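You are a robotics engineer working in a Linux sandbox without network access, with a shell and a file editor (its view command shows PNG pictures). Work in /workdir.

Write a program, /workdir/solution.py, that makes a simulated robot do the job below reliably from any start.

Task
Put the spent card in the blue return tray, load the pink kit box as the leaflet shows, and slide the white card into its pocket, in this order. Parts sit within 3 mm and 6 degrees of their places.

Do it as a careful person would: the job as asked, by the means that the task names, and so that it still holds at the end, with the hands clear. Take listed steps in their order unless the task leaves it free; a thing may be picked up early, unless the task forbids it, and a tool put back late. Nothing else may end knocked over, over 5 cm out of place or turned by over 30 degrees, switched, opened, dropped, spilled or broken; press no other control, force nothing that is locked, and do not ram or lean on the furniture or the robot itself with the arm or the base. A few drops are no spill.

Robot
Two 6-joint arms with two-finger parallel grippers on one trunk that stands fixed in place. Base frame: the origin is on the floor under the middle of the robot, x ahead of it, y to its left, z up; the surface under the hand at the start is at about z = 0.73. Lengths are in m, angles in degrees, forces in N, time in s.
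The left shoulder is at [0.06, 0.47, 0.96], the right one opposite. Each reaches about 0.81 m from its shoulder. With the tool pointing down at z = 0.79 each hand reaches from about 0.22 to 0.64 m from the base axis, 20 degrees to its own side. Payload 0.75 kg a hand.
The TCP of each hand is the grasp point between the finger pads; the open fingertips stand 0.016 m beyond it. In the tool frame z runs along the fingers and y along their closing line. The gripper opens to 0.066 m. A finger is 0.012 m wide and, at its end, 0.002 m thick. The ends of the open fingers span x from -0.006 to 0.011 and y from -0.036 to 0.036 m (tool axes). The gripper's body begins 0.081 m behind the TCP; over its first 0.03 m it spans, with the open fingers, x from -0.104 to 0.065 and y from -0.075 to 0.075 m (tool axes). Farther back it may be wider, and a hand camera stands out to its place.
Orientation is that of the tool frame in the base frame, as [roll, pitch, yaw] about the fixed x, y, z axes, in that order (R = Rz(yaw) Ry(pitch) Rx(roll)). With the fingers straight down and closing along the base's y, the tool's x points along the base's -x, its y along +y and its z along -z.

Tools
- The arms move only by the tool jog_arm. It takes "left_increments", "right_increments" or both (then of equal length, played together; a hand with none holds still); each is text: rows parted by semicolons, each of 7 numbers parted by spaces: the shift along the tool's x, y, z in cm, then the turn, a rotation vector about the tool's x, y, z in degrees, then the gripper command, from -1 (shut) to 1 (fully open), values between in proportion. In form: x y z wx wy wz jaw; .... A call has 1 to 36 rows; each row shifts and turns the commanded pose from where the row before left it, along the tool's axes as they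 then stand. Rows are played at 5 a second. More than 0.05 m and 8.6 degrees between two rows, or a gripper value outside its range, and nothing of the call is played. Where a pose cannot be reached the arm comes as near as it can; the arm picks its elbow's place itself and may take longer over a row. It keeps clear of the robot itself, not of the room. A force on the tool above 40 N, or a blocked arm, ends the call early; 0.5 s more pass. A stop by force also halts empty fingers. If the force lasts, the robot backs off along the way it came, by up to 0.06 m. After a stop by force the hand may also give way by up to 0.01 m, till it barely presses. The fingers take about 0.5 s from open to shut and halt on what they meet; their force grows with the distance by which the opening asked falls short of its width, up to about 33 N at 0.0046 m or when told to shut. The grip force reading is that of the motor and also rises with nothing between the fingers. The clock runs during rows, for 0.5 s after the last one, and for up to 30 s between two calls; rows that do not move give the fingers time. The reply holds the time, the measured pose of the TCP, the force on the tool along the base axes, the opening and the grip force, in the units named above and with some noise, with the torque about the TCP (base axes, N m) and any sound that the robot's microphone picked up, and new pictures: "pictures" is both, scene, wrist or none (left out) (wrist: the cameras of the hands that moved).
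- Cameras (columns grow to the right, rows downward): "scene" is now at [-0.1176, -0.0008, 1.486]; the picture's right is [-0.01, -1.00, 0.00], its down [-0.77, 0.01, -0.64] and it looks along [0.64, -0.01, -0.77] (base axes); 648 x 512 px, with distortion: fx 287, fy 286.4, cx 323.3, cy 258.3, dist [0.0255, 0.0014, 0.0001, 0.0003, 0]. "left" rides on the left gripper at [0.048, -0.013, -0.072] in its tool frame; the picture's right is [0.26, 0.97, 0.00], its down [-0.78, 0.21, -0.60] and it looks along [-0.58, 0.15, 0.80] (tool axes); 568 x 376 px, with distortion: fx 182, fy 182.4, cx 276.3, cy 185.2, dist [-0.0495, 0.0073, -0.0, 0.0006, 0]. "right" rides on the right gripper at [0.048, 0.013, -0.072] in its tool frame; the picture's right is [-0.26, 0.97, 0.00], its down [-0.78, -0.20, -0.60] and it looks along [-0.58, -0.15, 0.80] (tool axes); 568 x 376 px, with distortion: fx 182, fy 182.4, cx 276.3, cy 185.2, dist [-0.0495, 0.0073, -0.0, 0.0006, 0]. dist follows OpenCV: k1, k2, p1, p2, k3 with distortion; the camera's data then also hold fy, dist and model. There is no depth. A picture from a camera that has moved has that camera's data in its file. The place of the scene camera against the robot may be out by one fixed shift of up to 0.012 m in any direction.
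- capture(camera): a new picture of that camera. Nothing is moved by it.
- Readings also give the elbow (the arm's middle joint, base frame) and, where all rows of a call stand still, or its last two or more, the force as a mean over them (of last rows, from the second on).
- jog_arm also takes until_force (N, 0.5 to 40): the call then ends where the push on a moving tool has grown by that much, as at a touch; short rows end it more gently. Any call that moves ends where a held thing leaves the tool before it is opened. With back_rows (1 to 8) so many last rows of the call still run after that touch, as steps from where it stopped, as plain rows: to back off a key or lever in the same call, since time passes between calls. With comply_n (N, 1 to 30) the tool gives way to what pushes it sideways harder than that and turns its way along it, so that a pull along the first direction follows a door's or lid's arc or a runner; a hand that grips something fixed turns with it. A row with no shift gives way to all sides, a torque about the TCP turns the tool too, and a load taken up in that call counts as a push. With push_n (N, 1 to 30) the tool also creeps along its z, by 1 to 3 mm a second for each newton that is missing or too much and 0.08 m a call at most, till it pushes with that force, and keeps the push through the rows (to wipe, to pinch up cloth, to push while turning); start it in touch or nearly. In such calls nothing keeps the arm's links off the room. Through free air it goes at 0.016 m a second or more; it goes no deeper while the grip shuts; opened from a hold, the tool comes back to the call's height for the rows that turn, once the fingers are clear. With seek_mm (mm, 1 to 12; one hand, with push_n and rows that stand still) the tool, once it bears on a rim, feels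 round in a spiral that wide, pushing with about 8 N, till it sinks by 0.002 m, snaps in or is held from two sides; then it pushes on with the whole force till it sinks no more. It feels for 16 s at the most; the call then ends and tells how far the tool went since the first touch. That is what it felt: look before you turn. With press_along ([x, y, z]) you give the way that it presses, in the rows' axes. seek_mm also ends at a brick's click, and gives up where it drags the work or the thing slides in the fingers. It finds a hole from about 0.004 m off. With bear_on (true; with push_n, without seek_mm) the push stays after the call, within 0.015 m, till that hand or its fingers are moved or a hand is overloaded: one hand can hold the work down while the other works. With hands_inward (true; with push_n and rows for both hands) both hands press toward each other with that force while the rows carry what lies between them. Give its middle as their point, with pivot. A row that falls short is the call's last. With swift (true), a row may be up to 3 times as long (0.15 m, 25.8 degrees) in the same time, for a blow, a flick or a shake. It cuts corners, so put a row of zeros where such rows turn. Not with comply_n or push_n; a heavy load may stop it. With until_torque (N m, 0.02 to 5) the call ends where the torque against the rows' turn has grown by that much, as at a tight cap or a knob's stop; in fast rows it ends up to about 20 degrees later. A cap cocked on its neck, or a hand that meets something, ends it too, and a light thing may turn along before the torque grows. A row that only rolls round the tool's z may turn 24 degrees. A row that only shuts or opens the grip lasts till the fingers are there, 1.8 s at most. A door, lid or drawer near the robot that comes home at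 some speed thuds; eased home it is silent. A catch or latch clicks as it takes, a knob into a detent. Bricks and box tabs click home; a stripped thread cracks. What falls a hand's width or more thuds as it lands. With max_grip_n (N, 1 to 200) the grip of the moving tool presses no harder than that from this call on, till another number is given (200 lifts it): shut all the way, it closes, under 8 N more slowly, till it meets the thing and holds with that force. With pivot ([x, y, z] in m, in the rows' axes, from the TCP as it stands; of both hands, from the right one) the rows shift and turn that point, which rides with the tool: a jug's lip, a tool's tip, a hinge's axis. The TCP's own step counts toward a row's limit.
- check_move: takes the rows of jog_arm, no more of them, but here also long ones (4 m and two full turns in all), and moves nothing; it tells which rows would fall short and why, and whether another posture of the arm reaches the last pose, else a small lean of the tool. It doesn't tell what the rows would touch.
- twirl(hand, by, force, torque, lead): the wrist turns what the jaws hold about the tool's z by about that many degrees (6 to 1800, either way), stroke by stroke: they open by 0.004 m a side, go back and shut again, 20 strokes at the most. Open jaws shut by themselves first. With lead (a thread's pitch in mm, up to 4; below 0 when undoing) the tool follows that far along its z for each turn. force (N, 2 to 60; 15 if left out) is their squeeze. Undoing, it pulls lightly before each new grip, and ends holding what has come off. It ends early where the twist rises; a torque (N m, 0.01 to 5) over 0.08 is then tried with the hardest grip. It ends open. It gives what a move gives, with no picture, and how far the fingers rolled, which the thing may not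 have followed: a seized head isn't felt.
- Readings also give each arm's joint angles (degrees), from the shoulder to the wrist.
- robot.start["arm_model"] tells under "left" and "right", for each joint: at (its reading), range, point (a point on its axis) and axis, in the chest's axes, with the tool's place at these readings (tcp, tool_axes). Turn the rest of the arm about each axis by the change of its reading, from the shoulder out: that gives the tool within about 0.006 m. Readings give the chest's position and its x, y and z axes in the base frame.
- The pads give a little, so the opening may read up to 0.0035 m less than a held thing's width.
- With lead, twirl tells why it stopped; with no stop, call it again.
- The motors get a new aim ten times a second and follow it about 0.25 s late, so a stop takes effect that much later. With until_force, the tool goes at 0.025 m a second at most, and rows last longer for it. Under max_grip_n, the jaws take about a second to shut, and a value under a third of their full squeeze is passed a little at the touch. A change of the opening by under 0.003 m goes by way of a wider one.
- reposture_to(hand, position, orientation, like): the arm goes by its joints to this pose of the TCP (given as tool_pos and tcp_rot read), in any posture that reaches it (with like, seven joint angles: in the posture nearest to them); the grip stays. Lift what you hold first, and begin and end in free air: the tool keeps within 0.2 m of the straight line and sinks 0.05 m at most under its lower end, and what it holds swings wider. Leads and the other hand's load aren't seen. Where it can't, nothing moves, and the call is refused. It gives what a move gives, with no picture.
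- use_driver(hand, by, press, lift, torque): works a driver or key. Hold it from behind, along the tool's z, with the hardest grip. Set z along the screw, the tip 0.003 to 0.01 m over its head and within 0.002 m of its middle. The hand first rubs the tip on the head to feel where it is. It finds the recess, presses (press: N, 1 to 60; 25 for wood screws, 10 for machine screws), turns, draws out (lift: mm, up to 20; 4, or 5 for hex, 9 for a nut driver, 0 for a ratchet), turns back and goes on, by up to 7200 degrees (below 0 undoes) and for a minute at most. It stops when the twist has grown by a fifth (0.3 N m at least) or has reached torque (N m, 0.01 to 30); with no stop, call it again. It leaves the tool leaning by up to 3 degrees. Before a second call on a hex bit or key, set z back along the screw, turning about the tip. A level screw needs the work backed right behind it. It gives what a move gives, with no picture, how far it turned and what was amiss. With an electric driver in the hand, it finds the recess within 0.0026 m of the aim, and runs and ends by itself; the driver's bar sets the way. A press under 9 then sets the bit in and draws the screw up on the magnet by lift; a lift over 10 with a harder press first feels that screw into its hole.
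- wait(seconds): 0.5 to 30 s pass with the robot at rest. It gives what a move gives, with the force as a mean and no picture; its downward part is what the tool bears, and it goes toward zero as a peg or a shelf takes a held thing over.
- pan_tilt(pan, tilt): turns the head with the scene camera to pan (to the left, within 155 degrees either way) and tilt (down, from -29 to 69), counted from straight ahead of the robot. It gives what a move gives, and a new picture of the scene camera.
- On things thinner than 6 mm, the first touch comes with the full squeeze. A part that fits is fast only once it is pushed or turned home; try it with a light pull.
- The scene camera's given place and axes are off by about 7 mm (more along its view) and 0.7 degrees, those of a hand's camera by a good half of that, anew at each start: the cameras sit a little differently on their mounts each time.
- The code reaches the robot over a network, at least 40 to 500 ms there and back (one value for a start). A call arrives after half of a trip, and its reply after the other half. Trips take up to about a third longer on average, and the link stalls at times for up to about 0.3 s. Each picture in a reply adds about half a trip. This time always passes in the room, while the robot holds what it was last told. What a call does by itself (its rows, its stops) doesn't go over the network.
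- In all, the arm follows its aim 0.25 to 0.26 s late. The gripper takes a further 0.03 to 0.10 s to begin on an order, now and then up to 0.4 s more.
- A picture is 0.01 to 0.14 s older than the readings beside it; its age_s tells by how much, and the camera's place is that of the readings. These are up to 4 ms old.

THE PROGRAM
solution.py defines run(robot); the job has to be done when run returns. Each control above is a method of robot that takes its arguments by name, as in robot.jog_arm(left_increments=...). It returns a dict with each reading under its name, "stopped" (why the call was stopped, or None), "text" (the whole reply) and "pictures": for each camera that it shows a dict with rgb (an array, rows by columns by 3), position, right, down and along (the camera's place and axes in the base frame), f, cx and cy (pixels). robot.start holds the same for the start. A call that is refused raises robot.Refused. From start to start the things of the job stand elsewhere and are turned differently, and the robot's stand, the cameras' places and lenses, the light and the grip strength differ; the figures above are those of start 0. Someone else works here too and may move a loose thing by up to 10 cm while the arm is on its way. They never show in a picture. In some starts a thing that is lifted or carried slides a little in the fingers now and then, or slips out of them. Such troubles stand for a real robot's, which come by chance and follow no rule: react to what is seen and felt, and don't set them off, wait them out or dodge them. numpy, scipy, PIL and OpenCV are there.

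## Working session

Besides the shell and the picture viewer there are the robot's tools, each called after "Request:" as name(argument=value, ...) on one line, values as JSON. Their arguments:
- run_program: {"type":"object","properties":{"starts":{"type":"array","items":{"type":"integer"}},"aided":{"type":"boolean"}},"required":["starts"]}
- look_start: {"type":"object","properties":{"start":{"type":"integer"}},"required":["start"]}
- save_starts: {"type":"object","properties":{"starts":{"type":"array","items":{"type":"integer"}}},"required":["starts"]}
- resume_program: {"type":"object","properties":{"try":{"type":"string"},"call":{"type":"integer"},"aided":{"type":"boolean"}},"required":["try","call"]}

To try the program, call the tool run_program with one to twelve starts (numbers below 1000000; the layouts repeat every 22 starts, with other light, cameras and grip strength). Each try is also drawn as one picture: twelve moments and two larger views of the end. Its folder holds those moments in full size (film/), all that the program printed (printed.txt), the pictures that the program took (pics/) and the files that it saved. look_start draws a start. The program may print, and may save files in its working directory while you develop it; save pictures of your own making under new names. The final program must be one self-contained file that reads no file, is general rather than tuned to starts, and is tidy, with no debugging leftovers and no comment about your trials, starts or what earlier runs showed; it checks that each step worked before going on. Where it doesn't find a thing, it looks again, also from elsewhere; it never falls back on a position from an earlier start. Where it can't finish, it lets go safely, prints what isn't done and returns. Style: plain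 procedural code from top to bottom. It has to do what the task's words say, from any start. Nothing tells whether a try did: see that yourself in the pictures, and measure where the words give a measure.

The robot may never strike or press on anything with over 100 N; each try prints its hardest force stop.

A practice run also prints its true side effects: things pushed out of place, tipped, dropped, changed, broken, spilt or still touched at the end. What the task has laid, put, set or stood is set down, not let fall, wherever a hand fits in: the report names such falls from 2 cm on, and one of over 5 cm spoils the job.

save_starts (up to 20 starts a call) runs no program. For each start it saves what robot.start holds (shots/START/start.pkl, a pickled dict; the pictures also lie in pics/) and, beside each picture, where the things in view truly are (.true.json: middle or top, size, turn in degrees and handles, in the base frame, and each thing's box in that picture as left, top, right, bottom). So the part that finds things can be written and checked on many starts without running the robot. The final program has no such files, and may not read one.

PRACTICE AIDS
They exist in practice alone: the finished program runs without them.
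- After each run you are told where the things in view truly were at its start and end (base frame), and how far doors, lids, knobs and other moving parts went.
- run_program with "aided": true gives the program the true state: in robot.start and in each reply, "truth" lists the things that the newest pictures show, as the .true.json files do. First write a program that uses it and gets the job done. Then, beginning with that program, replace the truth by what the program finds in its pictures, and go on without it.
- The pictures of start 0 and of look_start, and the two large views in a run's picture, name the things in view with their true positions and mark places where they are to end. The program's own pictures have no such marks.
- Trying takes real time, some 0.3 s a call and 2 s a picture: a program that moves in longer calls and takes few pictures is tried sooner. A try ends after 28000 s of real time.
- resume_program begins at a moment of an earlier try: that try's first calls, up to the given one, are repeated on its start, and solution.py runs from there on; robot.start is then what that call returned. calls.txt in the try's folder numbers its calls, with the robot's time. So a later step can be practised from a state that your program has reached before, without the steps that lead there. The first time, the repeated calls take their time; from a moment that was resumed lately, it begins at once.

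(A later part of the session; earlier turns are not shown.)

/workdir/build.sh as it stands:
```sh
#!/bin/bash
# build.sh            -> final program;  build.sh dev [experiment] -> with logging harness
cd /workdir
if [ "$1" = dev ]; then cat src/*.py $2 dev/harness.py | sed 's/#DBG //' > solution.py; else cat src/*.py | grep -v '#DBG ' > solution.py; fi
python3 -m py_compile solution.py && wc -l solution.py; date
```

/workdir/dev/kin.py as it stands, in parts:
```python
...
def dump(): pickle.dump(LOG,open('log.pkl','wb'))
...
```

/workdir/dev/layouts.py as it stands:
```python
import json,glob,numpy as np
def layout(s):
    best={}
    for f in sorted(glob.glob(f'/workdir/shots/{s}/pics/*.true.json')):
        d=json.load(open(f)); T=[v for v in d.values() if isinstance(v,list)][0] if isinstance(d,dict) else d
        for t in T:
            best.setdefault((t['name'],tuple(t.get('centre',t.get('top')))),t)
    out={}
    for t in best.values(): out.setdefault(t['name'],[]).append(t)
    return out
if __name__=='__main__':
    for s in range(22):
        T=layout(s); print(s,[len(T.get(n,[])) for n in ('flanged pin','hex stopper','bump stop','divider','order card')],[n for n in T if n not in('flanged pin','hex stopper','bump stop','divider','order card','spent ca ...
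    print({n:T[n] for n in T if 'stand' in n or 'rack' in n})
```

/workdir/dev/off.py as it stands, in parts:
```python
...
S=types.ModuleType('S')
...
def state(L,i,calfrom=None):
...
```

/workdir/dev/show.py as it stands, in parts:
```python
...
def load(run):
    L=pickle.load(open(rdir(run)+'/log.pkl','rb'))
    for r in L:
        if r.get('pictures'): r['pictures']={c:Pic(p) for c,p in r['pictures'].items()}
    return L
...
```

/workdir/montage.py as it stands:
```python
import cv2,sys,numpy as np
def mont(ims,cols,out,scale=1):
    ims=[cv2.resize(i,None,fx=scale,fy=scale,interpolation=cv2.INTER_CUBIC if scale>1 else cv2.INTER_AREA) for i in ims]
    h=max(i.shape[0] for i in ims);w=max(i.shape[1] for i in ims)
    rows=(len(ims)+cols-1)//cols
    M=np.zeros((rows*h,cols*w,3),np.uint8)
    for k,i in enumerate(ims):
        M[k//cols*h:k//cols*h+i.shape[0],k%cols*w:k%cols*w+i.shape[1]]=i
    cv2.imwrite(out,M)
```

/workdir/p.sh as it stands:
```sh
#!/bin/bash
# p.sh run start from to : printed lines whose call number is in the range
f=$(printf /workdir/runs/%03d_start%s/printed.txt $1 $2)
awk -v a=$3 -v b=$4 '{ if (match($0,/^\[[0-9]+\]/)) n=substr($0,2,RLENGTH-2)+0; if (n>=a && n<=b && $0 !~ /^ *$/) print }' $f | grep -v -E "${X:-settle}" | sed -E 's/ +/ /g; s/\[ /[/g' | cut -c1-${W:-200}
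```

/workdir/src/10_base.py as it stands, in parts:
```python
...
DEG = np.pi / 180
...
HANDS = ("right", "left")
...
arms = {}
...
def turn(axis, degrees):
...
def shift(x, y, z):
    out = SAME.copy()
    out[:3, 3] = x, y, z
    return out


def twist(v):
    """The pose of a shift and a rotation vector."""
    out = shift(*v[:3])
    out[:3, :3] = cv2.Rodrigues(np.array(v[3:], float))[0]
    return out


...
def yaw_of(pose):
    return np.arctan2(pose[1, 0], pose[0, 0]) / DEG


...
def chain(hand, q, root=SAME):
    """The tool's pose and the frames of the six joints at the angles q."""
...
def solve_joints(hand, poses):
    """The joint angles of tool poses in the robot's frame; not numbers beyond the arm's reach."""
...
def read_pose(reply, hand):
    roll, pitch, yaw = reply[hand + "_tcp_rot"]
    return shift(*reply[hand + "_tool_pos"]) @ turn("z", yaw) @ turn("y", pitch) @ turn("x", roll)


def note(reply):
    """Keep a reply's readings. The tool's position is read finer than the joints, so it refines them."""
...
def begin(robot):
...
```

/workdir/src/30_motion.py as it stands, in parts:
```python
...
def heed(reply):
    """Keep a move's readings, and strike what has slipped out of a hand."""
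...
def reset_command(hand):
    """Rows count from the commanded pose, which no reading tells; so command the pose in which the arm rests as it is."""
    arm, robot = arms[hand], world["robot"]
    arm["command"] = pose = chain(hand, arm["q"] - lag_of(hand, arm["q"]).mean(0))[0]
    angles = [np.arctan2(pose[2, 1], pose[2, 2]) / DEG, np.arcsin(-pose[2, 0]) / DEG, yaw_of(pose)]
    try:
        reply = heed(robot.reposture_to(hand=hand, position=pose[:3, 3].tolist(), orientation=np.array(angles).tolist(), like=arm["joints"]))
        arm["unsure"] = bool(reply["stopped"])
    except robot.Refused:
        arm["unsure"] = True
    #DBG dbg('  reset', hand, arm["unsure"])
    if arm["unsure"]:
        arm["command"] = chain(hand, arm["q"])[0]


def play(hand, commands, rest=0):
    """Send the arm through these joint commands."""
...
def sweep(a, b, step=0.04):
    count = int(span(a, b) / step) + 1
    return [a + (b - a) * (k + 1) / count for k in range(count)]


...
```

```bash
cd /workdir && X="steer|part\?" W=250 ./p.sh 21 66 313 346; python3 - <<'E'
import pickle
L=pickle.load(open('/workdir/runs/021_start66/log.pkl','rb'))
for i in range(318,324):
    print(i,L[i]['call'],L[i]['tag'][:40],[t for t in L[i].get('truth',[]) if 'stopper' in t['name']][:3])
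E
```

```text
[313] locate stopper (-129.2 -235.3 24.2 | yaw 23.0 lean 0.7) moved [0.31 0.1 0.6 0.27 -0.61 0.91] 85 0.71 0.65 ('nobox', 0) w 22.2
[313] PLAN stopper (-129.2 -235.3 24.2 | yaw 23.0 lean 0.7) -0.1 right carry [0.17 1.18 24.62] (-1.4 -0.5 129.7 | yaw -161.0 lean 141.5) -> goal (0.0 0.0 97.0 | yaw 0.0 lean 0.0)
[316] locate stopper (3.0 0.4 130.7 | yaw -55.6 lean 2.7) moved [0.36 2.96 -0.9 2.96 -0.94 4.57] 81 0.75 0.75 (136, 0.77) w 22.1
[318] stage 0 [-0.59 -1.33 -2.98] [-3.5, -3.4, -0.3] el 41 lag [-0.03 0.06 -0.14 0.01]
[319] locate stopper (-0.5 -1.9 108.9 | yaw -61.0 lean 2.7) moved [0.28 -0.65 -0.68 -2.8 0.53 -2.26] 85 0.78 0.66 (103, 0.78) w 22.1
[319] settle [-0.54 -1.9 -3.74]
[320] settle [0.38 0.31 0.14]
[322] stage 1 [2.38 2.16 10.03] [-10.1, -10.8, 5.5] el 41 lag [-0.04 -0.03 -0.14 0.01]
[323] locate stopper (0.4 1.8 106.4 | yaw -59.6 lean 2.7) moved [-0.32 -1.15 0.18 -1.34 0.02 -0.01] 86 0.76 0.67 (104, 0.81) w 22.1
[323] SNAG [0.41 1.81 10.4 ]
[328] locate stopper (-0.2 -2.1 117.7 | yaw -59.8 lean 2.8) moved [0.17 1.04 0.67 3.13 -0.69 -0.07] 101 0.76 0.69 (296, 0.93) w 22.1
[330] stage 0 [0.89 1.86 2.82] [2.3, 2.4, 0.3] el 45 lag [-0.05 -0.13 0.53 0.34]
[332] locate stopper (0.8 1.9 115.5 | yaw -60.1 lean 4.2) moved [0.07 0.13 0.02 0.75 -0.55 -0.04] 100 0.74 0.66 (278, 0.93) w 22.1
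[332] settle [0.83 1.88 2.9 ]
[333] settle [-0. 0.48 3.01]
[335] stage 1 [1.71 0.63 10.28] [-6.7, -4.1, 10.3] el 36 lag [-0.05 -0.13 0.53 0.34]
[337] locate stopper (1.5 0.0 105.7 | yaw -60.7 lean 0.8) moved [0.12 -0.25 -0.73 -0.45 -0.52 -0.05] 94 0.71 0.67 (275, 0.92) w 22.1
[337] SNAG [1.55 0.03 9.69]
[338] stage 0 [-0.99 -1.75 -6.16] [9.8, 11.7, -4.1] el 36 lag [0.01 0.33 0.53 0.34]
[340] locate stopper (0.1 -1.3 106.6 | yaw -60.7 lean 3.1) moved [-0.25 -0.62 0.37 -2.29 0.99 0.07] 89 0.76 0.66 (275, 0.93) w 22.1
[340] settle [-1.41 -1.3 -5.99]
[341] settle [0.19 -1.28 -2.24]
[343] stage 1 [4.27 0.57 10.8 ] [6.9, 8.9, 15.4] el 36 lag [0.03 0.5 0.53 0.34]
[345] locate stopper (5.0 -0.0 106.6 | yaw -59.8 lean 2.9) moved [-0.02 0.05 -0.51 -1.21 0.45 0.25] 95 0.73 0.67 (273, 0.93) w 22.1
[345] SNAG [3.51 -0.03 10.57]
318 jog_arm play<follow<steer<descend<lower<put<adva [{'name': 'hex stopper', 'centre': [0.597, -0.336, 0.743], 'size': [0.031, 0.027, 0.034], 'yaw': -64.0, 'tilt': 94, 'foot_top_z': [0.728, 0.758]}, {'name': 'hex stopper', 'centre': [0.57, -0.001, 0.855], 'size': [0.031, 0.027, 0.034], 'yaw': 89.0, 'tilt': 2, 'foot_top_z': [0.837, 0.873]}, {'name': 'hex stopper', 'centre': [0.641, 0.0, 0.844], 'size': [0.031, 0.027, 0.034], 'yaw': 151.0, 'tilt': 0, 'foot_top_z': [0.827, 0.861]}]
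319 capture hand_view<look<check_hold<lower<put<adva [{'name': 'hex stopper', 'centre': [0.597, -0.336, 0.743], 'size': [0.031, 0.027, 0.034], 'yaw': -64.0, 'tilt': 94, 'foot_top_z': [0.728, 0.758]}, {'name': 'hex stopper', 'centre': [0.57, -0.001, 0.855], 'size': [0.031, 0.027, 0.034], 'yaw': 89.0, 'tilt': 2, 'foot_top_z': [0.837, 0.873]}, {'name': 'hex stopper', 'centre': [0.641, 0.0, 0.844], 'size': [0.031, 0.027, 0.034], 'yaw': 151.0, 'tilt': 0, 'foot_top_z': [0.827, 0.861]}]
320 jog_arm play<follow<steer<settle<lower<put<advan [{'name': 'hex stopper', 'centre': [0.597, -0.336, 0.743], 'size': [0.031, 0.027, 0.034], 'yaw': -64.0, 'tilt': 94, 'foot_top_z': [0.728, 0.758]}, {'name': 'hex stopper', 'centre': [0.571, 0.001, 0.859], 'size': [0.031, 0.027, 0.034], 'yaw': 90.0, 'tilt': 2, 'foot_top_z': [0.842, 0.876]}, {'name': 'hex stopper', 'centre': [0.641, 0.0, 0.844], 'size': [0.031, 0.027, 0.034], 'yaw': 151.0, 'tilt': 0, 'foot_top_z': [0.827, 0.861]}]
321 jog_arm play<follow<steer<descend<lower<put<adva [{'name': 'hex stopper', 'centre': [0.597, -0.336, 0.743], 'size': [0.031, 0.027, 0.034], 'yaw': -64.0, 'tilt': 94, 'foot_top_z': [0.728, 0.758]}, {'name': 'hex stopper', 'centre': [0.572, 0.003, 0.853], 'size': [0.031, 0.027, 0.034], 'yaw': 91.0, 'tilt': 2, 'foot_top_z': [0.835, 0.87]}, {'name': 'hex stopper', 'centre': [0.641, 0.0, 0.844], 'size': [0.031, 0.027, 0.034], 'yaw': 151.0, 'tilt': 0, 'foot_top_z': [0.827, 0.861]}]
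322 jog_arm play<follow<steer<descend<lower<put<adva [{'name': 'hex stopper', 'centre': [0.597, -0.336, 0.743], 'size': [0.031, 0.027, 0.034], 'yaw': -64.0, 'tilt': 94, 'foot_top_z': [0.728, 0.758]}, {'name': 'hex stopper', 'centre': [0.572, 0.003, 0.853], 'size': [0.031, 0.027, 0.034], 'yaw': 90.0, 'tilt': 2, 'foot_top_z': [0.835, 0.87]}, {'name': 'hex stopper', 'centre': [0.641, 0.0, 0.844], 'size': [0.031, 0.027, 0.034], 'yaw': 151.0, 'tilt': 0, 'foot_top_z': [0.827, 0.861]}]
323 capture hand_view<look<check_hold<lower<put<adva [{'name': 'hex stopper', 'centre': [0.597, -0.336, 0.743], 'size': [0.031, 0.027, 0.034], 'yaw': -64.0, 'tilt': 94, 'foot_top_z': [0.728, 0.758]}, {'name': 'hex stopper', 'centre': [0.572, 0.003, 0.853], 'size': [0.031, 0.027, 0.034], 'yaw': 90.0, 'tilt': 2, 'foot_top_z': [0.835, 0.87]}, {'name': 'hex stopper', 'centre': [0.641, 0.0, 0.844], 'size': [0.031, 0.027, 0.034], 'yaw': 151.0, 'tilt': 0, 'foot_top_z': [0.827, 0.861]}]
```

```bash
cd /workdir && X="part\?" W=170 ./p.sh 21 84 424 476 | sed -E 's/moved.*\] ([0-9]+ [0-9.]+ [0-9.]+)/\1/'
```

```text
[424] settle [-0.31 -0.81 -0.24]
[427] locate bump stop (-255.8 -403.3 26.2 | yaw 0.4 lean 2.2) 57 0.86 0.85 ('nobox', 0) w 6.8
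[427] PLAN bump stop (-255.8 -403.3 26.2 | yaw 0.4 lean 2.2) -2.0 right carry [0.1 1.52 39.13] (-39.1 -109.1 141.7 | yaw -140.3 lean 157.9) -> goal (-40.0 -110.0 94.0 | y
[430] locate bump stop (-41.6 -112.0 135.6 | yaw -40.3 lean 0.4) 57 0.81 0.80 (103, 0.69) w 6.8
[430] steer tilt 1.0 el 25
[431] stage 0 [0.42 1.62 1.61] [-11.7, -10.2, -1.8] el 25 lag [-0.85 0.08 0.41 0.93]
[432] locate bump stop (-39.4 -108.8 115.4 | yaw -39.6 lean 0.5) 57 0.82 0.84 (82, 0.69) w 6.8
[432] settle [0.56 1.2 2.79]
[432] steer tilt 0.8 el 25
[433] settle [-0.33 0.77 -3.9 ]
[433] steer tilt 1.3 el 26
[434] steer tilt 1.5 el 26
[435] stage 1 [7.03 5.12 14.39] [3.8, 3.1, 11.2] el 25 lag [-0.85 0.08 0.41 0.93]
[436] locate bump stop (-32.3 -104.9 107.4 | yaw -40.0 lean 1.2) 57 0.79 0.82 (80, 0.88) w 6.8
[436] SNAG [7.67 5.14 14.44]
[441] locate bump stop (-40.9 -109.7 123.7 | yaw -40.0 lean 2.9) 125 0.86 0.82 (161, 0.79) w 6.9
[441] steer tilt 2.5 el 30
[442] steer tilt 2.6 el 31
[443] stage 0 [2.94 2.82 2.21] [-13.1, -9.9, -2.2] el 30 lag [-0.97 -0.91 1. 1. ]
[445] locate bump stop (-37.3 -107.6 115.0 | yaw -40.0 lean 2.5) 125 0.76 0.78 (173, 0.89) w 6.9
[445] settle [2.68 2.38 2.43]
[445] steer tilt 1.6 el 30
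[446] settle [2.09 1.96 0.68]
[446] steer tilt 1.4 el 29
[447] settle [-2.05 -1.37 -7.31]
[447] steer tilt 1.6 el 30
[448] settle [3.01 2.47 5.71]
[448] steer tilt 0.9 el 31
[449] steer tilt 0.8 el 30
[450] stage 1 [5.94 4.85 13.06] [-5.1, -3.6, 6.8] el 30 lag [-0.97 -0.91 1. 1. ]
[452] locate bump stop (-35.2 -104.0 105.6 | yaw -40.0 lean 4.9) 122 0.67 0.82 (154, 0.92) w 6.9
[452] SNAG [4.76 6.03 12.6 ]
[452] steer tilt 3.8 el 30
[453] stage 0 [-6.94 -6.1 -0.67] [6.4, 6.1, -2.7] el 22 lag [-1.2 -1.2 1. 1. ]
[455] locate bump stop (-44.7 -116.3 112.2 | yaw -40.4 lean 0.9) 124 0.75 0.78 (177, 0.89) w 6.9
[455] settle [-6.21 -6.31 -0.44]
[455] steer tilt 2.9 el 22
[456] settle [12.05 9.31 15.76]
[456] steer tilt 2.7 el 21
[457] settle [9.14 7.01 14.96]
[457] steer tilt 2.5 el 19
[458] settle [4.57 3.31 5.41]
[458] steer tilt 1.9 el 21
[459] steer tilt 1.9 el 21
[460] stage 1 [9.85 6.89 16.89] [-3.9, -2.3, -1.2] el 21 lag [-1.2 -1.2 1. 1. ]
[462] locate bump stop (-29.2 -102.9 110.0 | yaw -40.2 lean 5.0) 124 0.81 0.83 (143, 0.86) w 6.9
[462] SNAG [9.3 7.13 17.04]
[462] steer tilt 2.0 el 21
[463] steer tilt 2.0 el 21
[464] stage 0 [8.45 7.93 18.82] [-6.6, -4.9, -0.3] el 22 lag [-1.2 -1.2 1. 1. ]
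[466] locate bump stop (-31.5 -102.8 131.5 | yaw -39.8 lean 4.9) 126 0.71 0.81 (175, 0.86) w 6.9
[466] settle [10.04 7.23 18.87]
[466] steer tilt 1.4 el 22
[467] settle [11.85 7.66 25.7 ]
[467] steer tilt 1.2 el 20
[468] settle [5.45 5. 11.54]
[468] steer tilt 1.3 el 20
[469] settle [6.08 5.4 6.69]
[469] steer tilt 0.9 el 21
[470] steer tilt 1.0 el 22
[471] stage 1 [13.38 9.57 26.79] [2.5, 3.7, 1.3] el 20 lag [-1.2 -1.2 1. 1. ]
[473] locate bump stop (-27.4 -100.3 119.7 | yaw -39.9 lean 5.3) 125 0.55 0.70 (172, 0.87) w 6.9
[473] SNAG [14.14 9.73 26.7 ]
[473] steer tilt 1.8 el 20
[474] stage 0 [4.61 3.16 -4.62] [-3.4, -2.8, -3.7] el 21 lag [-0.97 -1.17 1. 1. ]
[476] locate bump stop (-36.1 -105.9 108.4 | yaw -39.8 lean 2.0) 125 0.70 0.78 (152, 0.91) w 6.9
[476] settle [3.94 2.62 -4.21]
[476] steer tilt 1.3 el 21
```

```bash
cd /workdir && cat dev/cmds.py; cat dev/show.py | head -30
```

```text
import sys; sys.path.insert(0,'/workdir/dev')
from off import *
def cmds(L):
    state(L,3); C={h:read_pose(L[0],h) for h in HANDS}; out=[]
    for i,r in enumerate(L):
        q0={h:S.arms[h]['q'].copy() for h in HANDS}
        if 'left_tool_pos' in r: note(r)
        if r['call']!='jog_arm': continue
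        for h in HANDS:
            t=r['args'].get(h+'_increments')
            if not t: continue
            qs=[solve_joints(h,C[h])]
            for row in t.split(';'):
                v=np.array(row.split(),float); C[h]=C[h]@twist(v[:6]/np.repeat([100,1/DEG],3)); qs.append(solve_joints(h,C[h]))
            out.append((i,h,np.array(qs)/DEG,q0[h]/DEG,S.arms[h]['q']/DEG,r['tag']))
    return out
if __name__=='__main__':
  for run in sys.argv[1:]:
    for i,h,qs,q0,q,tag in cmds(load(run)):
        if i>31: print(i,h[0],len(qs)-1,'dc',qs[-1]-qs[0],'dq',q-q0,'trail',q-qs[-1],tag[5:30])
import sys,pickle,cv2,glob,numpy as np
sys.path.insert(0,'/workdir')
from montage import mont
def rdir(run):
    a=str(run).split('.')
    return sorted(glob.glob(f'/workdir/runs/{int(a[0]):03d}_*'+(f'start{a[1]}' if len(a)>1 else '')))[0]
class Pic(dict):
    def __getitem__(s,k):
        v=dict.__getitem__(s,k)
        return cv2.imdecode(v,1) if k=='rgb' and v.ndim<3 else v
def load(run):
    L=pickle.load(open(rdir(run)+'/log.pkl','rb'))
    for r in L:
        if r.get('pictures'): r['pictures']={c:Pic(p) for c,p in r['pictures'].items()}
    return L
if __name__=='__main__':
    L=load(sys.argv[1]); cols=int(sys.argv[2]); sc=float(sys.argv[3]); ims=[]
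    for a in sys.argv[4:]:
        i=int(a.rstrip('lrs')); c={'l':'left','r':'right','s':'scene'}.get(a[-1]) or list(L[i]['pictures'])[0]
        im=L[i]['pictures'][c]['rgb'][:,:,::-1].copy()
        cv2.putText(im,a,(3,15),0,0.5,(0,0,255),1); ims.append(im)
    mont(ims,cols,'/workdir/tmp/a.png',sc)
```

```bash
cd /workdir && cat > dev/cmds2.py <<'E'
import sys; sys.path.insert(0,'/workdir/dev')
from off import *
def cmds(L):
    state(L,3); C={h:read_pose(L[0],h) for h in HANDS}; out=[]
    for i,r in enumerate(L):
        q0={h:S.arms[h]['q'].copy() for h in HANDS}
        if 'left_tool_pos' in r: note(r)
        if r['call']=='reposture_to':
            a=r['args']; ro,p,y=a['orientation']; C[a['hand']]=shift(*a['position'])@turn('z',y)@turn('y',p)@turn('x',ro)
        if r['call']!='jog_arm': continue
        for h in HANDS:
            t=r['args'].get(h+'_increments')
            if not t: continue
            qs=[solve_joints(h,C[h])]
            for row in t.split(';'):
                v=np.array(row.split(),float); C[h]=C[h]@twist(v[:6]/np.repeat([100,1/DEG],3)); qs.append(solve_joints(h,C[h]))
            out.append((i,h,np.array(qs)/DEG,q0[h]/DEG,S.arms[h]['q']/DEG,r['tag'],r['text']))
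            if r['stopped']: C[h]=read_pose(r,h)
    return out
if __name__=='__main__':
    L=load(sys.argv[1]); a,b=map(int,sys.argv[2:4])
    for i,h,qs,q0,q,tag,text in cmds(L):
        if a<=i<=b: print(i,h[0],len(qs)-1,'cmd',qs[-1][1:5],'dc',(qs[-1]-qs[0])[1:3],'dq',(q-q0)[1:3],'trail',q-qs[-1],tag[12:26],'OOR' if 'reach' in text else '')
E
export OPENBLAS_NUM_THREADS=1; python3 dev/cmds2.py 21.84 426 476 | sed -E 's/ +/ /g; s/\[ /[/g'
```

```text
426 r 4 cmd [12.49 131.89 41.56 33.69] dc [-6.03 -1.01] dq [-3.96 -0.41] trail [-0.18 2.24 0.68 0.24 -0.32 -0.79] glide<rise<tak 
428 r 36 cmd [54.04 24.02 -2.58 77.49] dc [41.55 -107.87] dq [39.31 -106.57] trail [-0.14 -0. 1.98 0.09 -0.12 0.1 ] travel<hover<p 
429 r 5 cmd [58.8 23.03 -2.58 73.67] dc [4.77 -0.99] dq [4.99 -1.27] trail [-0.12 0.22 1.7 0.07 -0.25 -0. ] travel<hover<p 
431 r 7 cmd [60.75 23.03 -2.14 71.91] dc [1.94 -0. ] dq [1.87 0.37] trail [-0.11 0.15 2.07 0.03 -0.6 -0.14] steer<descend< 
433 r 2 cmd [60.91 23.03 -2.46 71.98] dc [0.16 0. ] dq [-0.1 1.39] trail [-0.1 -0.11 3.46 0.35 -1.69 -0.21] steer<settle<l 
434 r 5 cmd [62.02 23.03 -2.47 69.69] dc [1.11 0. ] dq [0.75 -0.79] trail [-0.05 -0.47 2.67 -0.03 -1.12 0.04] steer<descend< 
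435 r 4 cmd [62.75 23.03 -2.27 70.58] dc [0.73 0. ] dq [0.12 -0.22] trail [-0.05 -1.09 2.45 -0.22 -1.89 0.04] steer<descend< 
437 r 4 cmd [55.46 27.56 -2.35 70.64] dc [-7.29 4.53] dq [-3.82 4.23] trail [-0.03 2.39 2.15 0.07 -1.36 0.14] glide<lower<pu 
438 l 25 cmd [42.11 57.76 -37.04 45.35] dc [57.97 -44.38] dq [57.62 -44.2 ] trail [0.01 0.3 0.85 0.34 -0.15 0.08] travel<look_at 
442 r 4 cmd [58.57 27.56 -2.68 68.91] dc [3.11 0. ] dq [0.42 0.7 ] trail [-0.01 -0.54 3.03 0. -1.24 0.08] steer<descend< 
443 r 2 cmd [58.46 27.56 -2.44 68.75] dc [-0.11 0. ] dq [0.52 -0.68] trail [-0.02 0.09 2.35 0.05 -0.97 -0.04] steer<descend< 
446 r 2 cmd [58.6 27.56 -2.44 69.1 ] dc [0.13 0. ] dq [0.64 -1.05] trail [-0.03 0.6 1.29 0.05 -0.46 -0.03] steer<settle<l 
447 r 2 cmd [58.6 27.56 -2.44 69.83] dc [0. -0.] dq [0.01 1.16] trail [-0.02 0.62 2.45 0.05 -1.02 -0.06] steer<settle<l 
448 r 3 cmd [55.93 27.56 -2.44 68.68] dc [-2.66 -0. ] dq [-1.29 0.61] trail [-0.02 1.99 3.06 0.03 -1.36 -0.28] steer<settle<l 
449 r 6 cmd [60.04 27.56 -2.44 67.28] dc [4.11 0. ] dq [1.62 -0.81] trail [-0.04 -0.5 2.25 0.15 -0.99 -0.28] steer<descend< 
450 r 4 cmd [60.65 27.56 -2.61 68.17] dc [0.62 -0. ] dq [-0.03 0.08] trail [-0.05 -1.15 2.33 0.32 -1.89 -0.28] steer<descend< 
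453 r 6 cmd [62.13 15.36 -2.61 79.5 ] dc [1.48 -12.2 ] dq [2.66 -7.62] trail [0.08 0.04 6.91 0.02 -3.72 0.02] glide<steer<de 
456 r 3 cmd [62.52 15.36 -2.3 73.71] dc [0.38 0. ] dq [0.07 -1.66] trail [0.09 -0.27 5.25 0.01 -2.42 -0.05] steer<settle<l 
457 r 5 cmd [63.32 15.36 -2.3 75.1 ] dc [0.81 0. ] dq [0.54 -1.23] trail [0.05 -0.54 4.03 0.1 -2.11 -0.05] steer<settle<l 
458 r 4 cmd [63.92 15.36 -2.3 75.85] dc [0.6 -0. ] dq [-0.1 1.58] trail [0.04 -1.24 5.6 0.09 -2.69 -0.1 ] steer<settle<l 
459 r 6 cmd [64.93 15.36 -2.3 73.86] dc [1. 0.] dq [0.41 -0.1 ] trail [0.01 -1.83 5.5 0.19 -2.71 -0.1 ] steer<descend< 
460 r 6 cmd [64.98 15.36 -2.3 73.97] dc [0.05 -0. ] dq [0.6 -0.05] trail [-0.03 -1.28 5.45 0.2 -2.76 -0.02] steer<descend< 
463 r 6 cmd [60.68 15.36 -1.66 75.51] dc [-4.3 -0. ] dq [-2.45 0.52] trail [0.03 0.57 5.96 -0.35 -2.91 0.2 ] steer<descend< 
464 r 5 cmd [62.94 15.36 -1.6 75.19] dc [2.26 0. ] dq [-0.03 0.48] trail [0.01 -1.72 6.44 0.11 -3. 0.01] steer<descend< 
467 r 5 cmd [62.69 15.36 -1.42 75.1 ] dc [-0.24 0. ] dq [0.47 -2.1 ] trail [0.01 -1.01 4.33 -0.27 -1.8 -0.02] steer<settle<l 
468 r 6 cmd [63.72 15.36 -1.29 76.4 ] dc [1.03 0. ] dq [0.72 0.69] trail [-0.01 -1.31 5.02 0.1 -2.32 -0.14] steer<settle<l 
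469 r 4 cmd [63.38 15.36 -1.52 75.98] dc [-0.34 -0. ] dq [-0.04 1.02] trail [-0.01 -1.02 6.05 0.33 -2.94 -0.31] steer<settle<l 
470 r 6 cmd [64.66 15.36 -1.51 74.36] dc [1.28 -0. ] dq [0.2 0.58] trail [-0.03 -2.09 6.63 0.11 -3.46 -0.21] steer<descend< 
471 r 6 cmd [64.38 15.36 -1.27 74. ] dc [-0.28 -0. ] dq [0.65 -1.89] trail [-0.03 -1.16 4.74 -0.13 -2.31 -0.12] steer<descend< 
474 r 4 cmd [63.49 15.36 -1.15 75.79] dc [-0.89 -0. ] dq [0.42 0.71] trail [-0.03 0.15 5.45 -0.05 -2.6 -0.12] steer<descend< 
```

```bash
cd /workdir && cat > dev/tr8.py <<'E'
import sys; sys.path.insert(0,'/workdir/dev')
from cmds2 import *
import pickle
rows=[]
for s in (66,68,69,71,74,76,82,84,85):
    L=load('21.%d'%s)
    for i,h,qs,q0,q,tag,text in cmds(L):
        rows.append((s,i,h,qs,q0,q,tag,text))
pickle.dump(rows,open('/workdir/tmp/rows21.pkl','wb'))
E
export OPENBLAS_NUM_THREADS=1; python3 dev/tr8.py; python3 - <<'E'
import pickle,numpy as np
np.set_printoptions(suppress=True,precision=2,linewidth=200)
R=pickle.load(open('/workdir/tmp/rows21.pkl','rb'))
for s in (66,68,69,71,74,76,82,84,85):
  for h in ('left','right'):
    o=[(i,qs[-1][2],q[2]-qs[-1][2]) for ss,i,hh,qs,q0,q,tag,text in R if ss==s and hh==h and 'travel' in tag and qs[-1][2]<45 and np.abs(qs[-1]-qs[-2]).max()<1e-6]
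    print(s,h[0],' '.join('%d:%.0f/%.1f'%x for x in o))
E
```

```text
66 l 21:37/0.7 23:37/0.2 27:43/0.7 141:33/1.3 182:42/0.1 223:38/1.5 597:24/0.9 648:31/0.4
66 r 8:37/0.5 10:37/0.1 96:39/40.1 119:38/0.6 120:38/0.6 162:42/0.3 254:42/21.9 278:44/1.5 315:41/0.3 372:38/0.8 431:44/1.3 471:35/0.6 490:43/-0.1 535:39/1.9
68 l 21:37/1.3 23:37/0.5 25:38/0.8 27:37/0.5 29:38/0.1 31:44/1.2 112:35/0.9 220:37/-0.4 442:39/-0.8 489:43/0.8
68 r 8:37/1.5 10:39/0.5 84:40/1.0 155:41/0.9 192:32/-0.9 211:45/1.4 307:38/-0.8 327:30/-0.8 347:44/0.3
69 l 216:43/28.3 529:28/1.2 592:44/1.6 648:36/0.6 708:39/0.3 767:41/0.2 833:44/1.2 946:42/1.0 947:42/0.9
69 r 8:37/0.2 10:38/0.3 59:44/1.0 240:35/2.1 308:41/0.3 398:43/-1.6 431:34/0.1 506:43/-0.5
71 l 21:39/0.3 23:40/-0.1 95:33/1.3 128:43/0.2 374:33/0.9 418:36/1.7 482:24/4.1
71 r 8:37/0.3 10:38/-1.2 12:38/-0.4 14:37/-0.1 16:38/-0.6 18:43/-0.3 116:37/0.5 229:30/1.7 330:25/1.3 349:34/2.1 350:34/2.1
74 l 21:37/0.7 23:37/0.8 27:44/2.2 406:35/1.7 457:44/1.2
74 r 41:43/0.2 98:39/1.8 196:45/0.6 304:38/-0.3
76 l 21:37/-0.1 165:40/1.6 192:33/21.3 444:37/0.7 445:37/0.6 491:41/1.3
76 r 8:37/0.1 135:39/-0.4 155:39/-0.0 217:41/0.1 267:42/0.9 286:36/1.0
82 l 363:27/3.4 412:38/2.1
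82 r 8:37/0.0 10:38/0.4 12:37/1.0 14:37/1.1 16:36/1.0 18:41/-0.3 51:41/1.6 57:44/0.9 117:31/0.1 156:27/1.1 228:43/2.5 249:35/1.5 320:42/1.0 321:42/0.9 341:32/1.5
84 l 21:37/0.2 23:38/0.4 27:40/0.7 115:34/0.8 199:36/-0.4 220:32/1.3 221:32/1.2 266:45/1.0 315:38/1.6 361:37/1.4 519:23/1.6 567:24/0.1 617:38/1.0 717:24/2.8
84 r 8:37/0.6 10:37/0.6 12:37/0.5 14:38/1.0 16:37/1.1 18:37/0.7 94:38/2.0 254:37/2.8 324:36/2.9 349:23/4.4 429:23/1.7 498:39/1.0
85 l 21:37/2.1 23:37/0.9 25:38/0.8 27:37/0.2 29:37/0.4 31:37/0.1 113:23/-3.3 185:32/-1.5 197:43/-1.2 206:39/-1.1 245:28/0.4
85 r 8:37/1.5 10:37/0.8 12:39/0.6 14:36/0.2 16:37/0.5 18:41/0.2 84:35/1.5
```

```bash
cd /workdir && cat > dev/e13.py <<'E'


def run(robot):
    begin(robot)
    h = "right"
    arm = arms[h]
    reset_command(h)
    q0 = np.array([0, 35, 21, 0, 70, 0.0]) * DEG
    def say(tag, q):
        print(tag, np.round((arm["q"] - q) / DEG, 2), np.round((chain(h, arm["q"])[0] - chain(h, q)[0])[:3, 3] * 1e3, 1))
    play(h, sweep(arm["q"], q0), 3); say("there", q0)
    for k in range(4):
        play(h, [], 2); say("zero", q0)
    for k in range(10):
        q = q0 + np.array([0, 0, 0, 0, 0, 3 * (-1) ** k]) * DEG
        play(h, [q], 1); say("roll", q)
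    for k in range(10):
        q = q0 + np.array([0, 0, 0, 0, 0, 0.01 * (-1) ** k]) * DEG
        play(h, [q], 1); say("tiny", q)
    for k in range(8):
        q = q0 + np.array([0, (-1) ** k * 1.5, 0, 0, 0, 0]) * DEG
        play(h, [q], 1); say("shoulder", q)
    far = np.array([20, -10, 90, 30, 60, 40.0]) * DEG
    for k in range(6):
        play(h, sweep(q0, far) + sweep(far, q0), 2); say("back", q0)
    for k in range(4):
        pose = chain(h, q0)[0]
        angles = [np.arctan2(pose[2, 1], pose[2, 2]) / DEG, np.arcsin(-pose[2, 0]) / DEG, yaw_of(pose)]
        heed(robot.reposture_to(hand=h, position=pose[:3, 3].tolist(), orientation=np.array(angles).tolist(), like=arm["joints"])); arm["command"] = pose
        say("repost", q0)
        play(h, [], 2); say("zero", q0)
        play(h, [q0 + np.array([0, 0, 0, 0, 0, 3]) * DEG, q0], 2); say("roll", q0)
E
./build.sh dev dev/e13.py
```

```text
2144 solution.py
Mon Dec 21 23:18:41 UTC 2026
```

Request:
run_program(starts=[84], aided=true)

```text
start 84: the program ran to its end; ended at 116 s after 60 calls; force stops 0; side effects: none; picture: runs/022_start84/film.png
truly, at the start (base frame, m): spent card middle [0.468, 0.05, 0.907], turned -90.0 degrees; blue return tray top [0.697, -0.295, 0.733], turned -89.0 degrees; divider middle [0.56, 0.473, 0.786], turned -60.0 degrees; divider middle [0.585, 0.43, 0.786], turned -60.0 degrees; flanged pin middle [0.679, -0.473, 0.755], turned 12.0 degrees; flanged pin middle [0.454, -0.382, 0.759], turned 109.0 degrees; flanged pin middle [0.44, -0.478, 0.755], turned 85.0 degrees; hex stopper middle [0.406, -0.06, 0.747], turned 155.0 degrees; hex stopper middle [0.537, -0.227, 0.751], turned 125.0 degrees; hex stopper middle [0.583, -0.308, 0.751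], turned 27.0 degrees; bump stop middle [0.388, -0.225, 0.753], turned 4.0 degrees; bump stop middle [0.368, -0.357, 0.753], turned 88.0 degrees; order card middle [0.61, 0.386, 0.775], turned 30.0 degrees; picking tray middle [0.52, -0.315, 0.735], turned -90.0 degrees; kit box middle [0.614, 0.05, 0.844], turned -90.0 degrees; return tray middle [0.697, -0.295, 0.752], turned -89.0 degrees
truly, at the end (base frame, m): spent card middle [0.468, 0.05, 0.907], turned -90.0 degrees; blue return tray top [0.697, -0.295, 0.733], turned -89.0 degrees; divider middle [0.56, 0.473, 0.786], turned -60.0 degrees; divider middle [0.585, 0.43, 0.786], turned -60.0 degrees; flanged pin middle [0.679, -0.473, 0.755], turned 12.0 degrees; flanged pin middle [0.454, -0.382, 0.759], turned 109.0 degrees; flanged pin middle [0.44, -0.478, 0.755], turned 85.0 degrees; hex stopper middle [0.406, -0.06, 0.747], turned 155.0 degrees; hex stopper middle [0.537, -0.227, 0.751], turned 125.0 degrees; hex stopper middle [0.583, -0.308, 0.751], turned 27.0 degrees; bump stop middle [0.388, -0.225, 0.753], turned 4.0 degrees; bump stop middle [0.368, -0.357, 0.753], turned 88.0 degrees; order card middle [0.61, 0.386, 0.775], turned 30.0 degrees; kit box middle [0.614, 0.05, 0.844], turned -90.0 degrees
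```

```bash
cd /workdir && grep -v '^ *$' runs/022_start84/printed.txt | sed -E 's/ +/ /g; s/\[ /[/g'
```

```text
[3] reset right False
there [0.19 1.03 -0.61 -0.1 0.97 -0.1 ] [2.1 1.7 -9.7]
zero [0.18 1.05 -0.68 -0.11 0.99 -0.1 ] [2.1 1.6 -9.5]
zero [0.17 1.07 -0.72 -0.11 0.99 -0.1 ] [2.2 1.5 -9.5]
zero [0.17 1.1 -0.79 -0.11 1.01 -0.1 ] [2.2 1.5 -9.4]
zero [0.16 1.1 -0.79 -0.11 1.01 -0.1 ] [2.2 1.4 -9.4]
roll [0.18 1.04 0.09 -0.11 0.25 -0.3 ] [4.2 1.6 -12.8]
roll [0.14 0.99 1.28 -0.19 -0.32 0.3 ] [6. 1. -19.3]
roll [0.11 1.39 -1.11 0. 1.09 0. ] [3. 1.3 -10.5]
roll [0.11 1.78 -0.02 -0.1 0.49 0.2 ] [6.8 0.9 -20.9]
roll [0.1 1.8 0.28 0.1 0.17 -0.3 ] [7.7 1.5 -22.4]
roll [0.1 1.78 -0. -0.2 0.32 0.2 ] [7.1 0.5 -20.6]
roll [0.11 1.8 0.29 0. 0.28 -0.2 ] [7.5 1.2 -22.8]
roll [0.1 1.7 0.58 -0.3 -0.04 0.4 ] [8. 0.1 -22.9]
roll [0.11 1.67 1.05 -0.3 -0.35 -0.3 ] [8.8 0.3 -25.1]
roll [0.06 1.69 -0.33 -0.01 0.56 -0.1 ] [6.1 0.6 -17.9]
tiny [0.08 1.83 -1.12 -0.11 0.95 -0.21] [5.2 0.5 -14.9]
tiny [0.1 1.79 0.89 -0.1 -0.21 0.01] [8.8 0.8 -25.6]
tiny [0.09 1.75 0.92 -0.1 -0.2 -0.01] [8.7 0.7 -25.5]
tiny [0.09 1.72 0.99 -0.1 -0.23 0.01] [8.7 0.7 -25.6]
tiny [0.09 1.72 0.99 -0.1 -0.23 -0.01] [8.7 0.7 -25.5]
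tiny [0.09 1.71 0.99 -0.1 -0.22 0.01] [8.6 0.7 -25.5]
tiny [0.09 1.67 1.05 -0.1 -0.25 -0.01] [8.6 0.7 -25.4]
tiny [0.09 1.64 1.09 -0.1 -0.25 0.01] [8.4 0.7 -25.3]
tiny [0.09 1.63 1.11 -0.1 -0.31 -0.01] [8.5 0.6 -25.2]
tiny [0.09 1.62 1.11 -0.1 -0.3 0.01] [8.5 0.6 -25.1]
shoulder [0.09 0.32 0.6 -0.1 -0.02 -0. ] [1.8 0.6 -7.9]
shoulder [0.07 1.26 2.96 0.09 -1.14 -0. ] [10.6 1. -32. ]
shoulder [0.01 0. 1.59 0.1 -0.32 -0. ] [1.7 0.5 -10.6]
shoulder [0.07 2.67 0.79 -0.01 0.21 -0.1 ] [12.4 0.7 -35.6]
shoulder [0.03 0.92 -0.3 0.01 0.59 -0.1 ] [2.4 0.4 -9.8]
shoulder [0.05 3. -0.82 0.12 0.87 -0.1 ] [11.3 1. -29.6]
shoulder [-0. 0.66 -0.01 0.2 0.35 -0.1 ] [2. 0.6 -8.3]
shoulder [0.02 1.92 1.61 0.11 -0.5 -0.2 ] [11.2 0.6 -31.3]
back [0.08 0.59 0.38 0.29 0.27 -0.1 ] [2.4 1.8 -10. ]
back [0.18 0.7 0. 0.19 0.41 0.2 ] [2.3 2.6 -8.9]
back [0.1 0.57 0.1 0.1 0.32 0.2 ] [2. 1.4 -7.9]
back [0.24 0.44 0.3 -0.09 0.47 0.2 ] [1.3 2.4 -8.3]
back [0.19 3.1 -4.83 0.1 2.94 0.2 ] [3.4 2.4 -8.2]
back [0.12 1.6 -1.72 0.31 1.37 0.2 ] [2.9 2.4 -9.2]
repost [0.09 1.48 -0.14 0.3 0.56 0.1 ] [5.3 2. -16.9]
zero [0.07 1.41 1.29 0.29 -0.43 -0.1 ] [8. 1.7 -23.7]
roll [0.09 1.7 -1.91 -0.1 1.58 -0. ] [2.7 0.7 -9.6]
repost [0.06 1.7 -1.92 -0.01 1.58 -0. ] [2.7 0.6 -9.5]
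zero [0.06 1.72 -1.99 -0.01 1.59 -0. ] [2.7 0.6 -9.3]
roll [0.05 1.64 -0.2 -0.11 0.48 0.2 ] [6.1 0.2 -18.1]
repost [0.05 1.61 -0.12 -0.11 0.46 0.2 ] [6.1 0.2 -18.3]
zero [0.04 1.62 -0.11 -0.09 0.47 0.2 ] [6.1 0.2 -18.5]
roll [0.03 1.53 1.08 0.01 -0.26 0.1 ] [8. 0.4 -24. ]
repost [0.03 1.52 1.08 0.01 -0.24 0.1 ] [7.9 0.4 -24. ]
zero [0.05 1.52 1.11 -0.09 -0.3 0.1 ] [8.1 0.3 -24. ]
roll [0.05 1.5 1.08 0.01 -0.13 -0.1 ] [7.6 0.6 -24. ]
cpu 0.26772913499999995 wall 127.92455267906189 calls 61 pics 5
```

```bash
cd /workdir && X="settle|steer|part\?|locate|stage|fallen\?|stand|plate" W=230 ./p.sh 21 85 40 260 | head -40;  X="settle|steer|part\?|stage|fallen\?|stand|plate" W=230 ./p.sh 21 85 253 257 | head;  X="settle|steer|part\?|stage|fallen\?|stand|plate" W=230 ./p.sh 21 79 40 70; cat dev/feas.py
```

```text
[44] tray (113.7 -371.5 0.0 | yaw 78.1 lean 0.0) (107.1 -370.3 -4.8 | yaw 78.0 lean 0.1) 0.85
[58] spent card (-152.0 0.0 140.0 | yaw 90.0 lean 0.0)
[58] divider (5.3 356.6 8.4 | yaw 5.3 lean 1.5)
[58] divider (9.9 306.8 8.4 | yaw 5.3 lean 0.0)
[58] white card (14.5 257.0 8.4 | yaw 5.3 lean 1.5)
[58] tray (107.1 -370.3 -4.8 | yaw 78.0 lean 0.1)
[58] bump stop (-146.5 -538.0 -0.1 | yaw 0.0 lean 0.0)
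[58] pin (-111.1 -431.9 0.1 | yaw -0.0 lean 0.0)
[58] pin (-249.5 -308.0 0.4 | yaw 0.0 lean 0.0)
[58] stopper (-64.4 -365.0 3.1 | yaw -3.3 lean 0.0)
[58] bump stop (-132.8 -302.4 0.9 | yaw 0.0 lean 0.0)
[58] stopper (-212.6 -512.9 1.3 | yaw 4.7 lean 0.0)
[58] pin (-207.1 -160.0 -0.1 | yaw -0.0 lean 0.0)
[58] stopper (-61.7 -236.9 2.9 | yaw -20.0 lean 0.0)
[58] PLAN spent card (-152.0 0.0 140.0 | yaw 90.0 lean 0.0) -4.7 right take [-95. 0. 59.] (-152.0 -93.1 207.3 | yaw -90.0 lean 172.0) -> goal (144.3 -378.2 -1.8 | yaw -102.0 lean 30.0)
[67] PLAN spent card (-153.0 -2.6 193.4 | yaw 89.6 lean 3.2) -0.6 right carry [-94.57 -0.02 59.49] (91.7 -462.1 57.0 | yaw -95.9 lean 147.7) -> goal (144.3 -378.2 -1.8 | yaw -102.0 lean 30.0)
[85] yellow 0.8333333
[85] truth [([118, -368, 4], -103.0, 90)]
[85] PLAN pin (-111.1 -431.9 0.1 | yaw -0.0 lean 0.0) -34.2 right take [0. 0. 27.] (-108.1 -431.9 35.1 | yaw 180.0 lean 180.0) -> rest (-228.0 -60.0 0.0 | yaw 0.0 lean 0.0)
[93] PLAN pin (-113.5 -428.0 23.1 | yaw 0.2 lean 1.5) -34.2 right carry [2.29 1.51 20.07] (-233.2 -58.6 28.1 | yaw -30.0 lean 178.9) -> rest (-228.0 -60.0 0.0 | yaw 0.0 lean 0.0)
[102] PLAN pin (-228.0 -60.0 0.0 | yaw 150.0 lean 0.0) -21.4 left take [0. 0. 42.] (-231.6 -59.4 49.7 | yaw 170.0 lean 134.0) -> goal (70.0 110.0 100.0 | yaw 0.0 lean 0.0)
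[112] PLAN pin (-221.2 -60.5 23.3 | yaw 149.8 lean 2.3) -13.4 left carry [-1.11 -0.2 39.85] (67.8 110.6 147.7 | yaw 160.1 lean 136.4) -> goal (70.0 110.0 100.0 | yaw 0.0 lean 0.0)
[122] SNAG [6.26 -3.7 22.68]
[137] SNAG [-69.99 30.94 11.43]
[148] SNAG [-67.27 28.45 10.27]
[159] SNAG [-64.57 31.11 14.76]
[170] SNAG [-61.07 28.32 13.55]
[181] SNAG [-64.16 29.86 9.35]
Setback: the pin does not go in.
[182] SETBACK 437.1
[182] truth [([-206, -158, 0], -39.0, 0), ([0, 148, 116], -6.0, 1), ([-247, -306, 0], -32.0, 0)]
[184] PLAN pin (10.0 145.8 117.6 | yaw 140.1 lean 0.4) -29.5 left carry [-0.81 0.05 40.03] (-69.4 54.2 154.2 | yaw 149.4 lean 160.5) -> rest (-70.0 55.0 105.6 | yaw 0.0 lean 0.0)
[195] PLAN pin (-70.0 55.0 105.6 | yaw 130.0 lean 0.0) -20.7 left take [0. 0. 42.] (-69.4 58.6 155.3 | yaw 80.0 lean 134.0) -> goal (70.0 110.0 100.0 | yaw 0.0 lean 0.0)
[205] PLAN pin (-65.5 51.5 139.4 | yaw 130.4 lean 0.7) -14.7 left carry [-2.33 3.52 40.3 ] (70.1 109.3 147.9 | yaw 157.8 lean 132.4) -> goal (70.0 110.0 100.0 | yaw 0.0 lean 0.0)
[216] truth [([-206, -158, 0], -39.0, 0), ([60, 113, 94], 63.0, 0), ([-247, -306, 0], -32.0, 0)]
[216] PLAN pin (-249.5 -308.0 0.4 | yaw 0.0 lean 0.0) -16.2 right take [0. 0. 27.] (-246.9 -306.5 35.4 | yaw -150.0 lean 180.0) -> rest (-228.0 -60.0 0.0 | yaw 0.0 lean 0.0)
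[225] PLAN pin (-242.4 -310.0 24.1 | yaw -0.1 lean 1.5) -16.0 right carry [0.88 0.53 23.15] (-231.3 -57.3 31.0 | yaw -39.8 lean 178.1) -> rest (-228.0 -60.0 0.0 | yaw 0.0 lean 0.0)
[235] PLAN pin (-228.0 -60.0 0.0 | yaw 110.0 lean 0.0) -3.5 left take [0. 0. 27.] (-229.3 -58.9 35.4 | yaw 140.0 lean 148.0) -> goal (0.0 110.0 94.0 | yaw 0.0 lean 0.0)
[244] PLAN pin (-225.2 -63.2 24.3 | yaw 110.2 lean 1.1) -4.2 left carry [-2.68 -1.28 24.55] (1.2 109.9 126.9 | yaw -170.5 lean 147.2) -> goal (0.0 110.0 94.0 | yaw 0.0 lean 0.0)
[254] truth [([-206, -158, 0], -39.0, 0), ([60, 113, 94], 63.0, 0), ([-10, 113, 94], 129.0, 0)]
[254] locate pin (0.1 109.6 93.9 | yaw 160.0 lean 0.6) moved [-0.2 0.35 -0.11 -0.2 -0.56 -0. ] 94 0.70 0.77 (156, 0.83) 
[254] truth [([-206, -158, 0], -39.0, 0), ([60, 113, 94], 63.0, 0), ([-10, 113, 94], 129.0, 0)]
[254] PLAN pin (-207.1 -160.0 -0.1 | yaw -0.0 lean 0.0) -18.2 right take [0. 0. 27.] (-208.8 -160.0 35.3 | yaw 180.0 lean 148.0) -> rest (-228.0 60.0 0.0 | yaw 0.0 lean 0.0)
[257] locate pin (-193.7 -164.5 1.3 | yaw -0.0 lean 0.0) moved [13.37 -4.5 1.39 -0.01 -0. -0. ] 173 0.58 0.55 ('nobox', 0) 
Setback: no hand can bring the pin to its place.
[257] SETBACK 599.4
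[257] truth [([-206, -158, 0], -39.0, 0), ([60, 113, 94], 63.0, 0), ([-10, 113, 94], 129.0, 0)]
Setback: no hand can bring the pin to its place.
[257] SETBACK 599.4
[257] truth [([-206, -158, 0], -39.0, 0), ([60, 113, 94], 63.0, 0), ([-10, 113, 94], 129.0, 0)]
[44] tray (190.0 -375.7 0.0 | yaw -86.4 lean 0.0) (183.0 -375.8 -4.0 | yaw -86.5 lean 0.1) 0.93
[58] spent card (-152.0 0.0 140.0 | yaw 90.0 lean 0.0)
[58] divider (6.9 393.4 6.6 | yaw -26.2 lean 0.2)
[58] divider (28.9 438.2 6.6 | yaw -26.2 lean 1.5)
[58] white card (-15.2 348.5 6.6 | yaw -26.2 lean 1.5)
[58] tray (183.0 -375.8 -4.0 | yaw -86.5 lean 0.1)
[58] pin (-246.2 -326.3 1.2 | yaw -0.0 lean 0.0)
[58] stopper (-228.9 -392.6 4.4 | yaw -0.2 lean 0.0)
[58] bump stop (-102.4 -326.7 1.3 | yaw -0.0 lean 0.0)
[58] bump stop (-8.2 -514.8 -0.6 | yaw 0.0 lean 0.0)
[58] stopper (-179.0 -535.2 0.5 | yaw -23.7 lean 0.0)
[58] pin (-227.5 -84.4 1.4 | yaw 0.0 lean 0.0)
[58] stopper (49.8 -266.5 1.6 | yaw 23.5 lean 0.0)
[58] pin (-76.1 -236.9 -1.0 | yaw 0.0 lean 0.0)
[58] PLAN spent card (-152.0 0.0 140.0 | yaw 90.0 lean 0.0) -27.8 right take [-60. 0. 65.] (-152.0 -57.0 213.0 | yaw -90.0 lean 180.0) -> goal (220.9 -373.4 -1.1 | yaw -86.5 lean 29.9)
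[67] locate spent card (-148.4 -0.3 200.0 | yaw 89.9 lean 1.8) moved [0.18 -2.55 0.63 -1.53 -0.04 0.16] 131 0.95 0.86 (315, 0.98) w 0.2
Setback: no hand can bring the spent card to its place.
[67] SETBACK 153.0
[67] truth [([-152, 0, 200], -90.0, 0)]
[70] locate spent card (-147.7 -0.1 199.5 | yaw 89.7 lean 1.9) moved [0.05 -0.45 -0.75 -0.1 -0. -0.12] 131 0.96 0.86 (313, 0.98) w 0.2
Setback: no hand can bring the spent card to its place.
[70] SETBACK 155.1
[70] truth [([-152, 0, 200], -90.0, 0)]
import os,sys,time; sys.path.insert(0,'/workdir/dev')
from off import *
from layouts import layout
def setup(s):
    T=layout(s); B=np.array(T['spent card'][0]['centre'])*[1,1,0]+[.152,0,.73]
    L=load(7) if 'L7' not in globals() else L7; globals()['L7']=L
    state(L,62); S.world['base']=shift(*-B)
    for h in HANDS: S.arms[h]['cal'][:]=0
    S.things.clear()
    names={'flanged pin':'pin','hex stopper':'stopper','bump stop':'bump stop','divider':'divider','order card':'white card','spent card':'spent card'}
    for n,k in names.items():
        for t in T[n]:
            S.things.append(dict(kind=k,at='rest',pose=shift(*(np.r_[t['centre'][:2],t['foot_top_z'][0]]-B))@turn('z',t['yaw']+(90 if k in('divider','stopper') else 0))))
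    t=T['blue return tray'][0];S.things.append(dict(kind='tray',at='rest',pose=shift(*(np.r_[t['top'][:2],.73]-B))@turn('z',t['yaw'])))
    return B
def tilt(g): return int(round(np.arctan2(-g['pose'][0,2],-g['pose'][2,2])/DEG))
def desc(g):
    p=apply(inverse(g['pose']),PAD)*1e3
    return '%s%d^%d%s'%(g['hand'][0].upper(),tilt(g),round(p[2]),'' if g['kind'] in NESTS else '@%d'%round(-p[0]))
def chainof(g,pl,goal):
    s=desc(g)
    while pl['at']!='goal': g,pl=pl['next']; s+='>'+desc(g)
    return s+('s%d'%round(pl['short']*1e3) if pl['short'] else '')+'l'*('giver' in pl)
if __name__=='__main__':
  for s in [int(a) for a in sys.argv[1:]] or range(22):
    B=setup(s); t0=time.time(); out=[]
    d=[t for t in S.things if t['kind']=='divider']; w=[t for t in S.things if t['kind']=='white card'][0]
    S.things.append(dict(kind='stand',at='rest',pose=min(d,key=lambda t:np.linalg.norm(t['pose'][:3,3]-w['pose'][:3,3]))['pose']@shift(0,0,-.008)))
    goals=[(p['kind'],p) for p in goals_in_order()]; goals[0][1].update(tray_place())
    for k,goal in goals:
        if os.environ.get('K') and k not in os.environ['K']:
            [t for t in S.things if t['kind']==k and t['at']=='rest'][0].update(at='goal',pose=goal['pose']); continue
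        c=[t for t in S.things if t['kind']==k and t['at']=='rest']; goal['kind']=k
        t,g,tool,pl=plan(c,goal,False) or plan(c,goal,True) or (c[0],None,None,None); m=S.world['merit']
        out.append('FAIL' if g is None else '%s(%.0f)'%(chainof(g,pl,goal),-m))
        t.update(at='goal',pose=goal['pose'])
    print(s,B[:2],' '.join(out),'%.0fs'%(time.time()-t0),flush=True)
```

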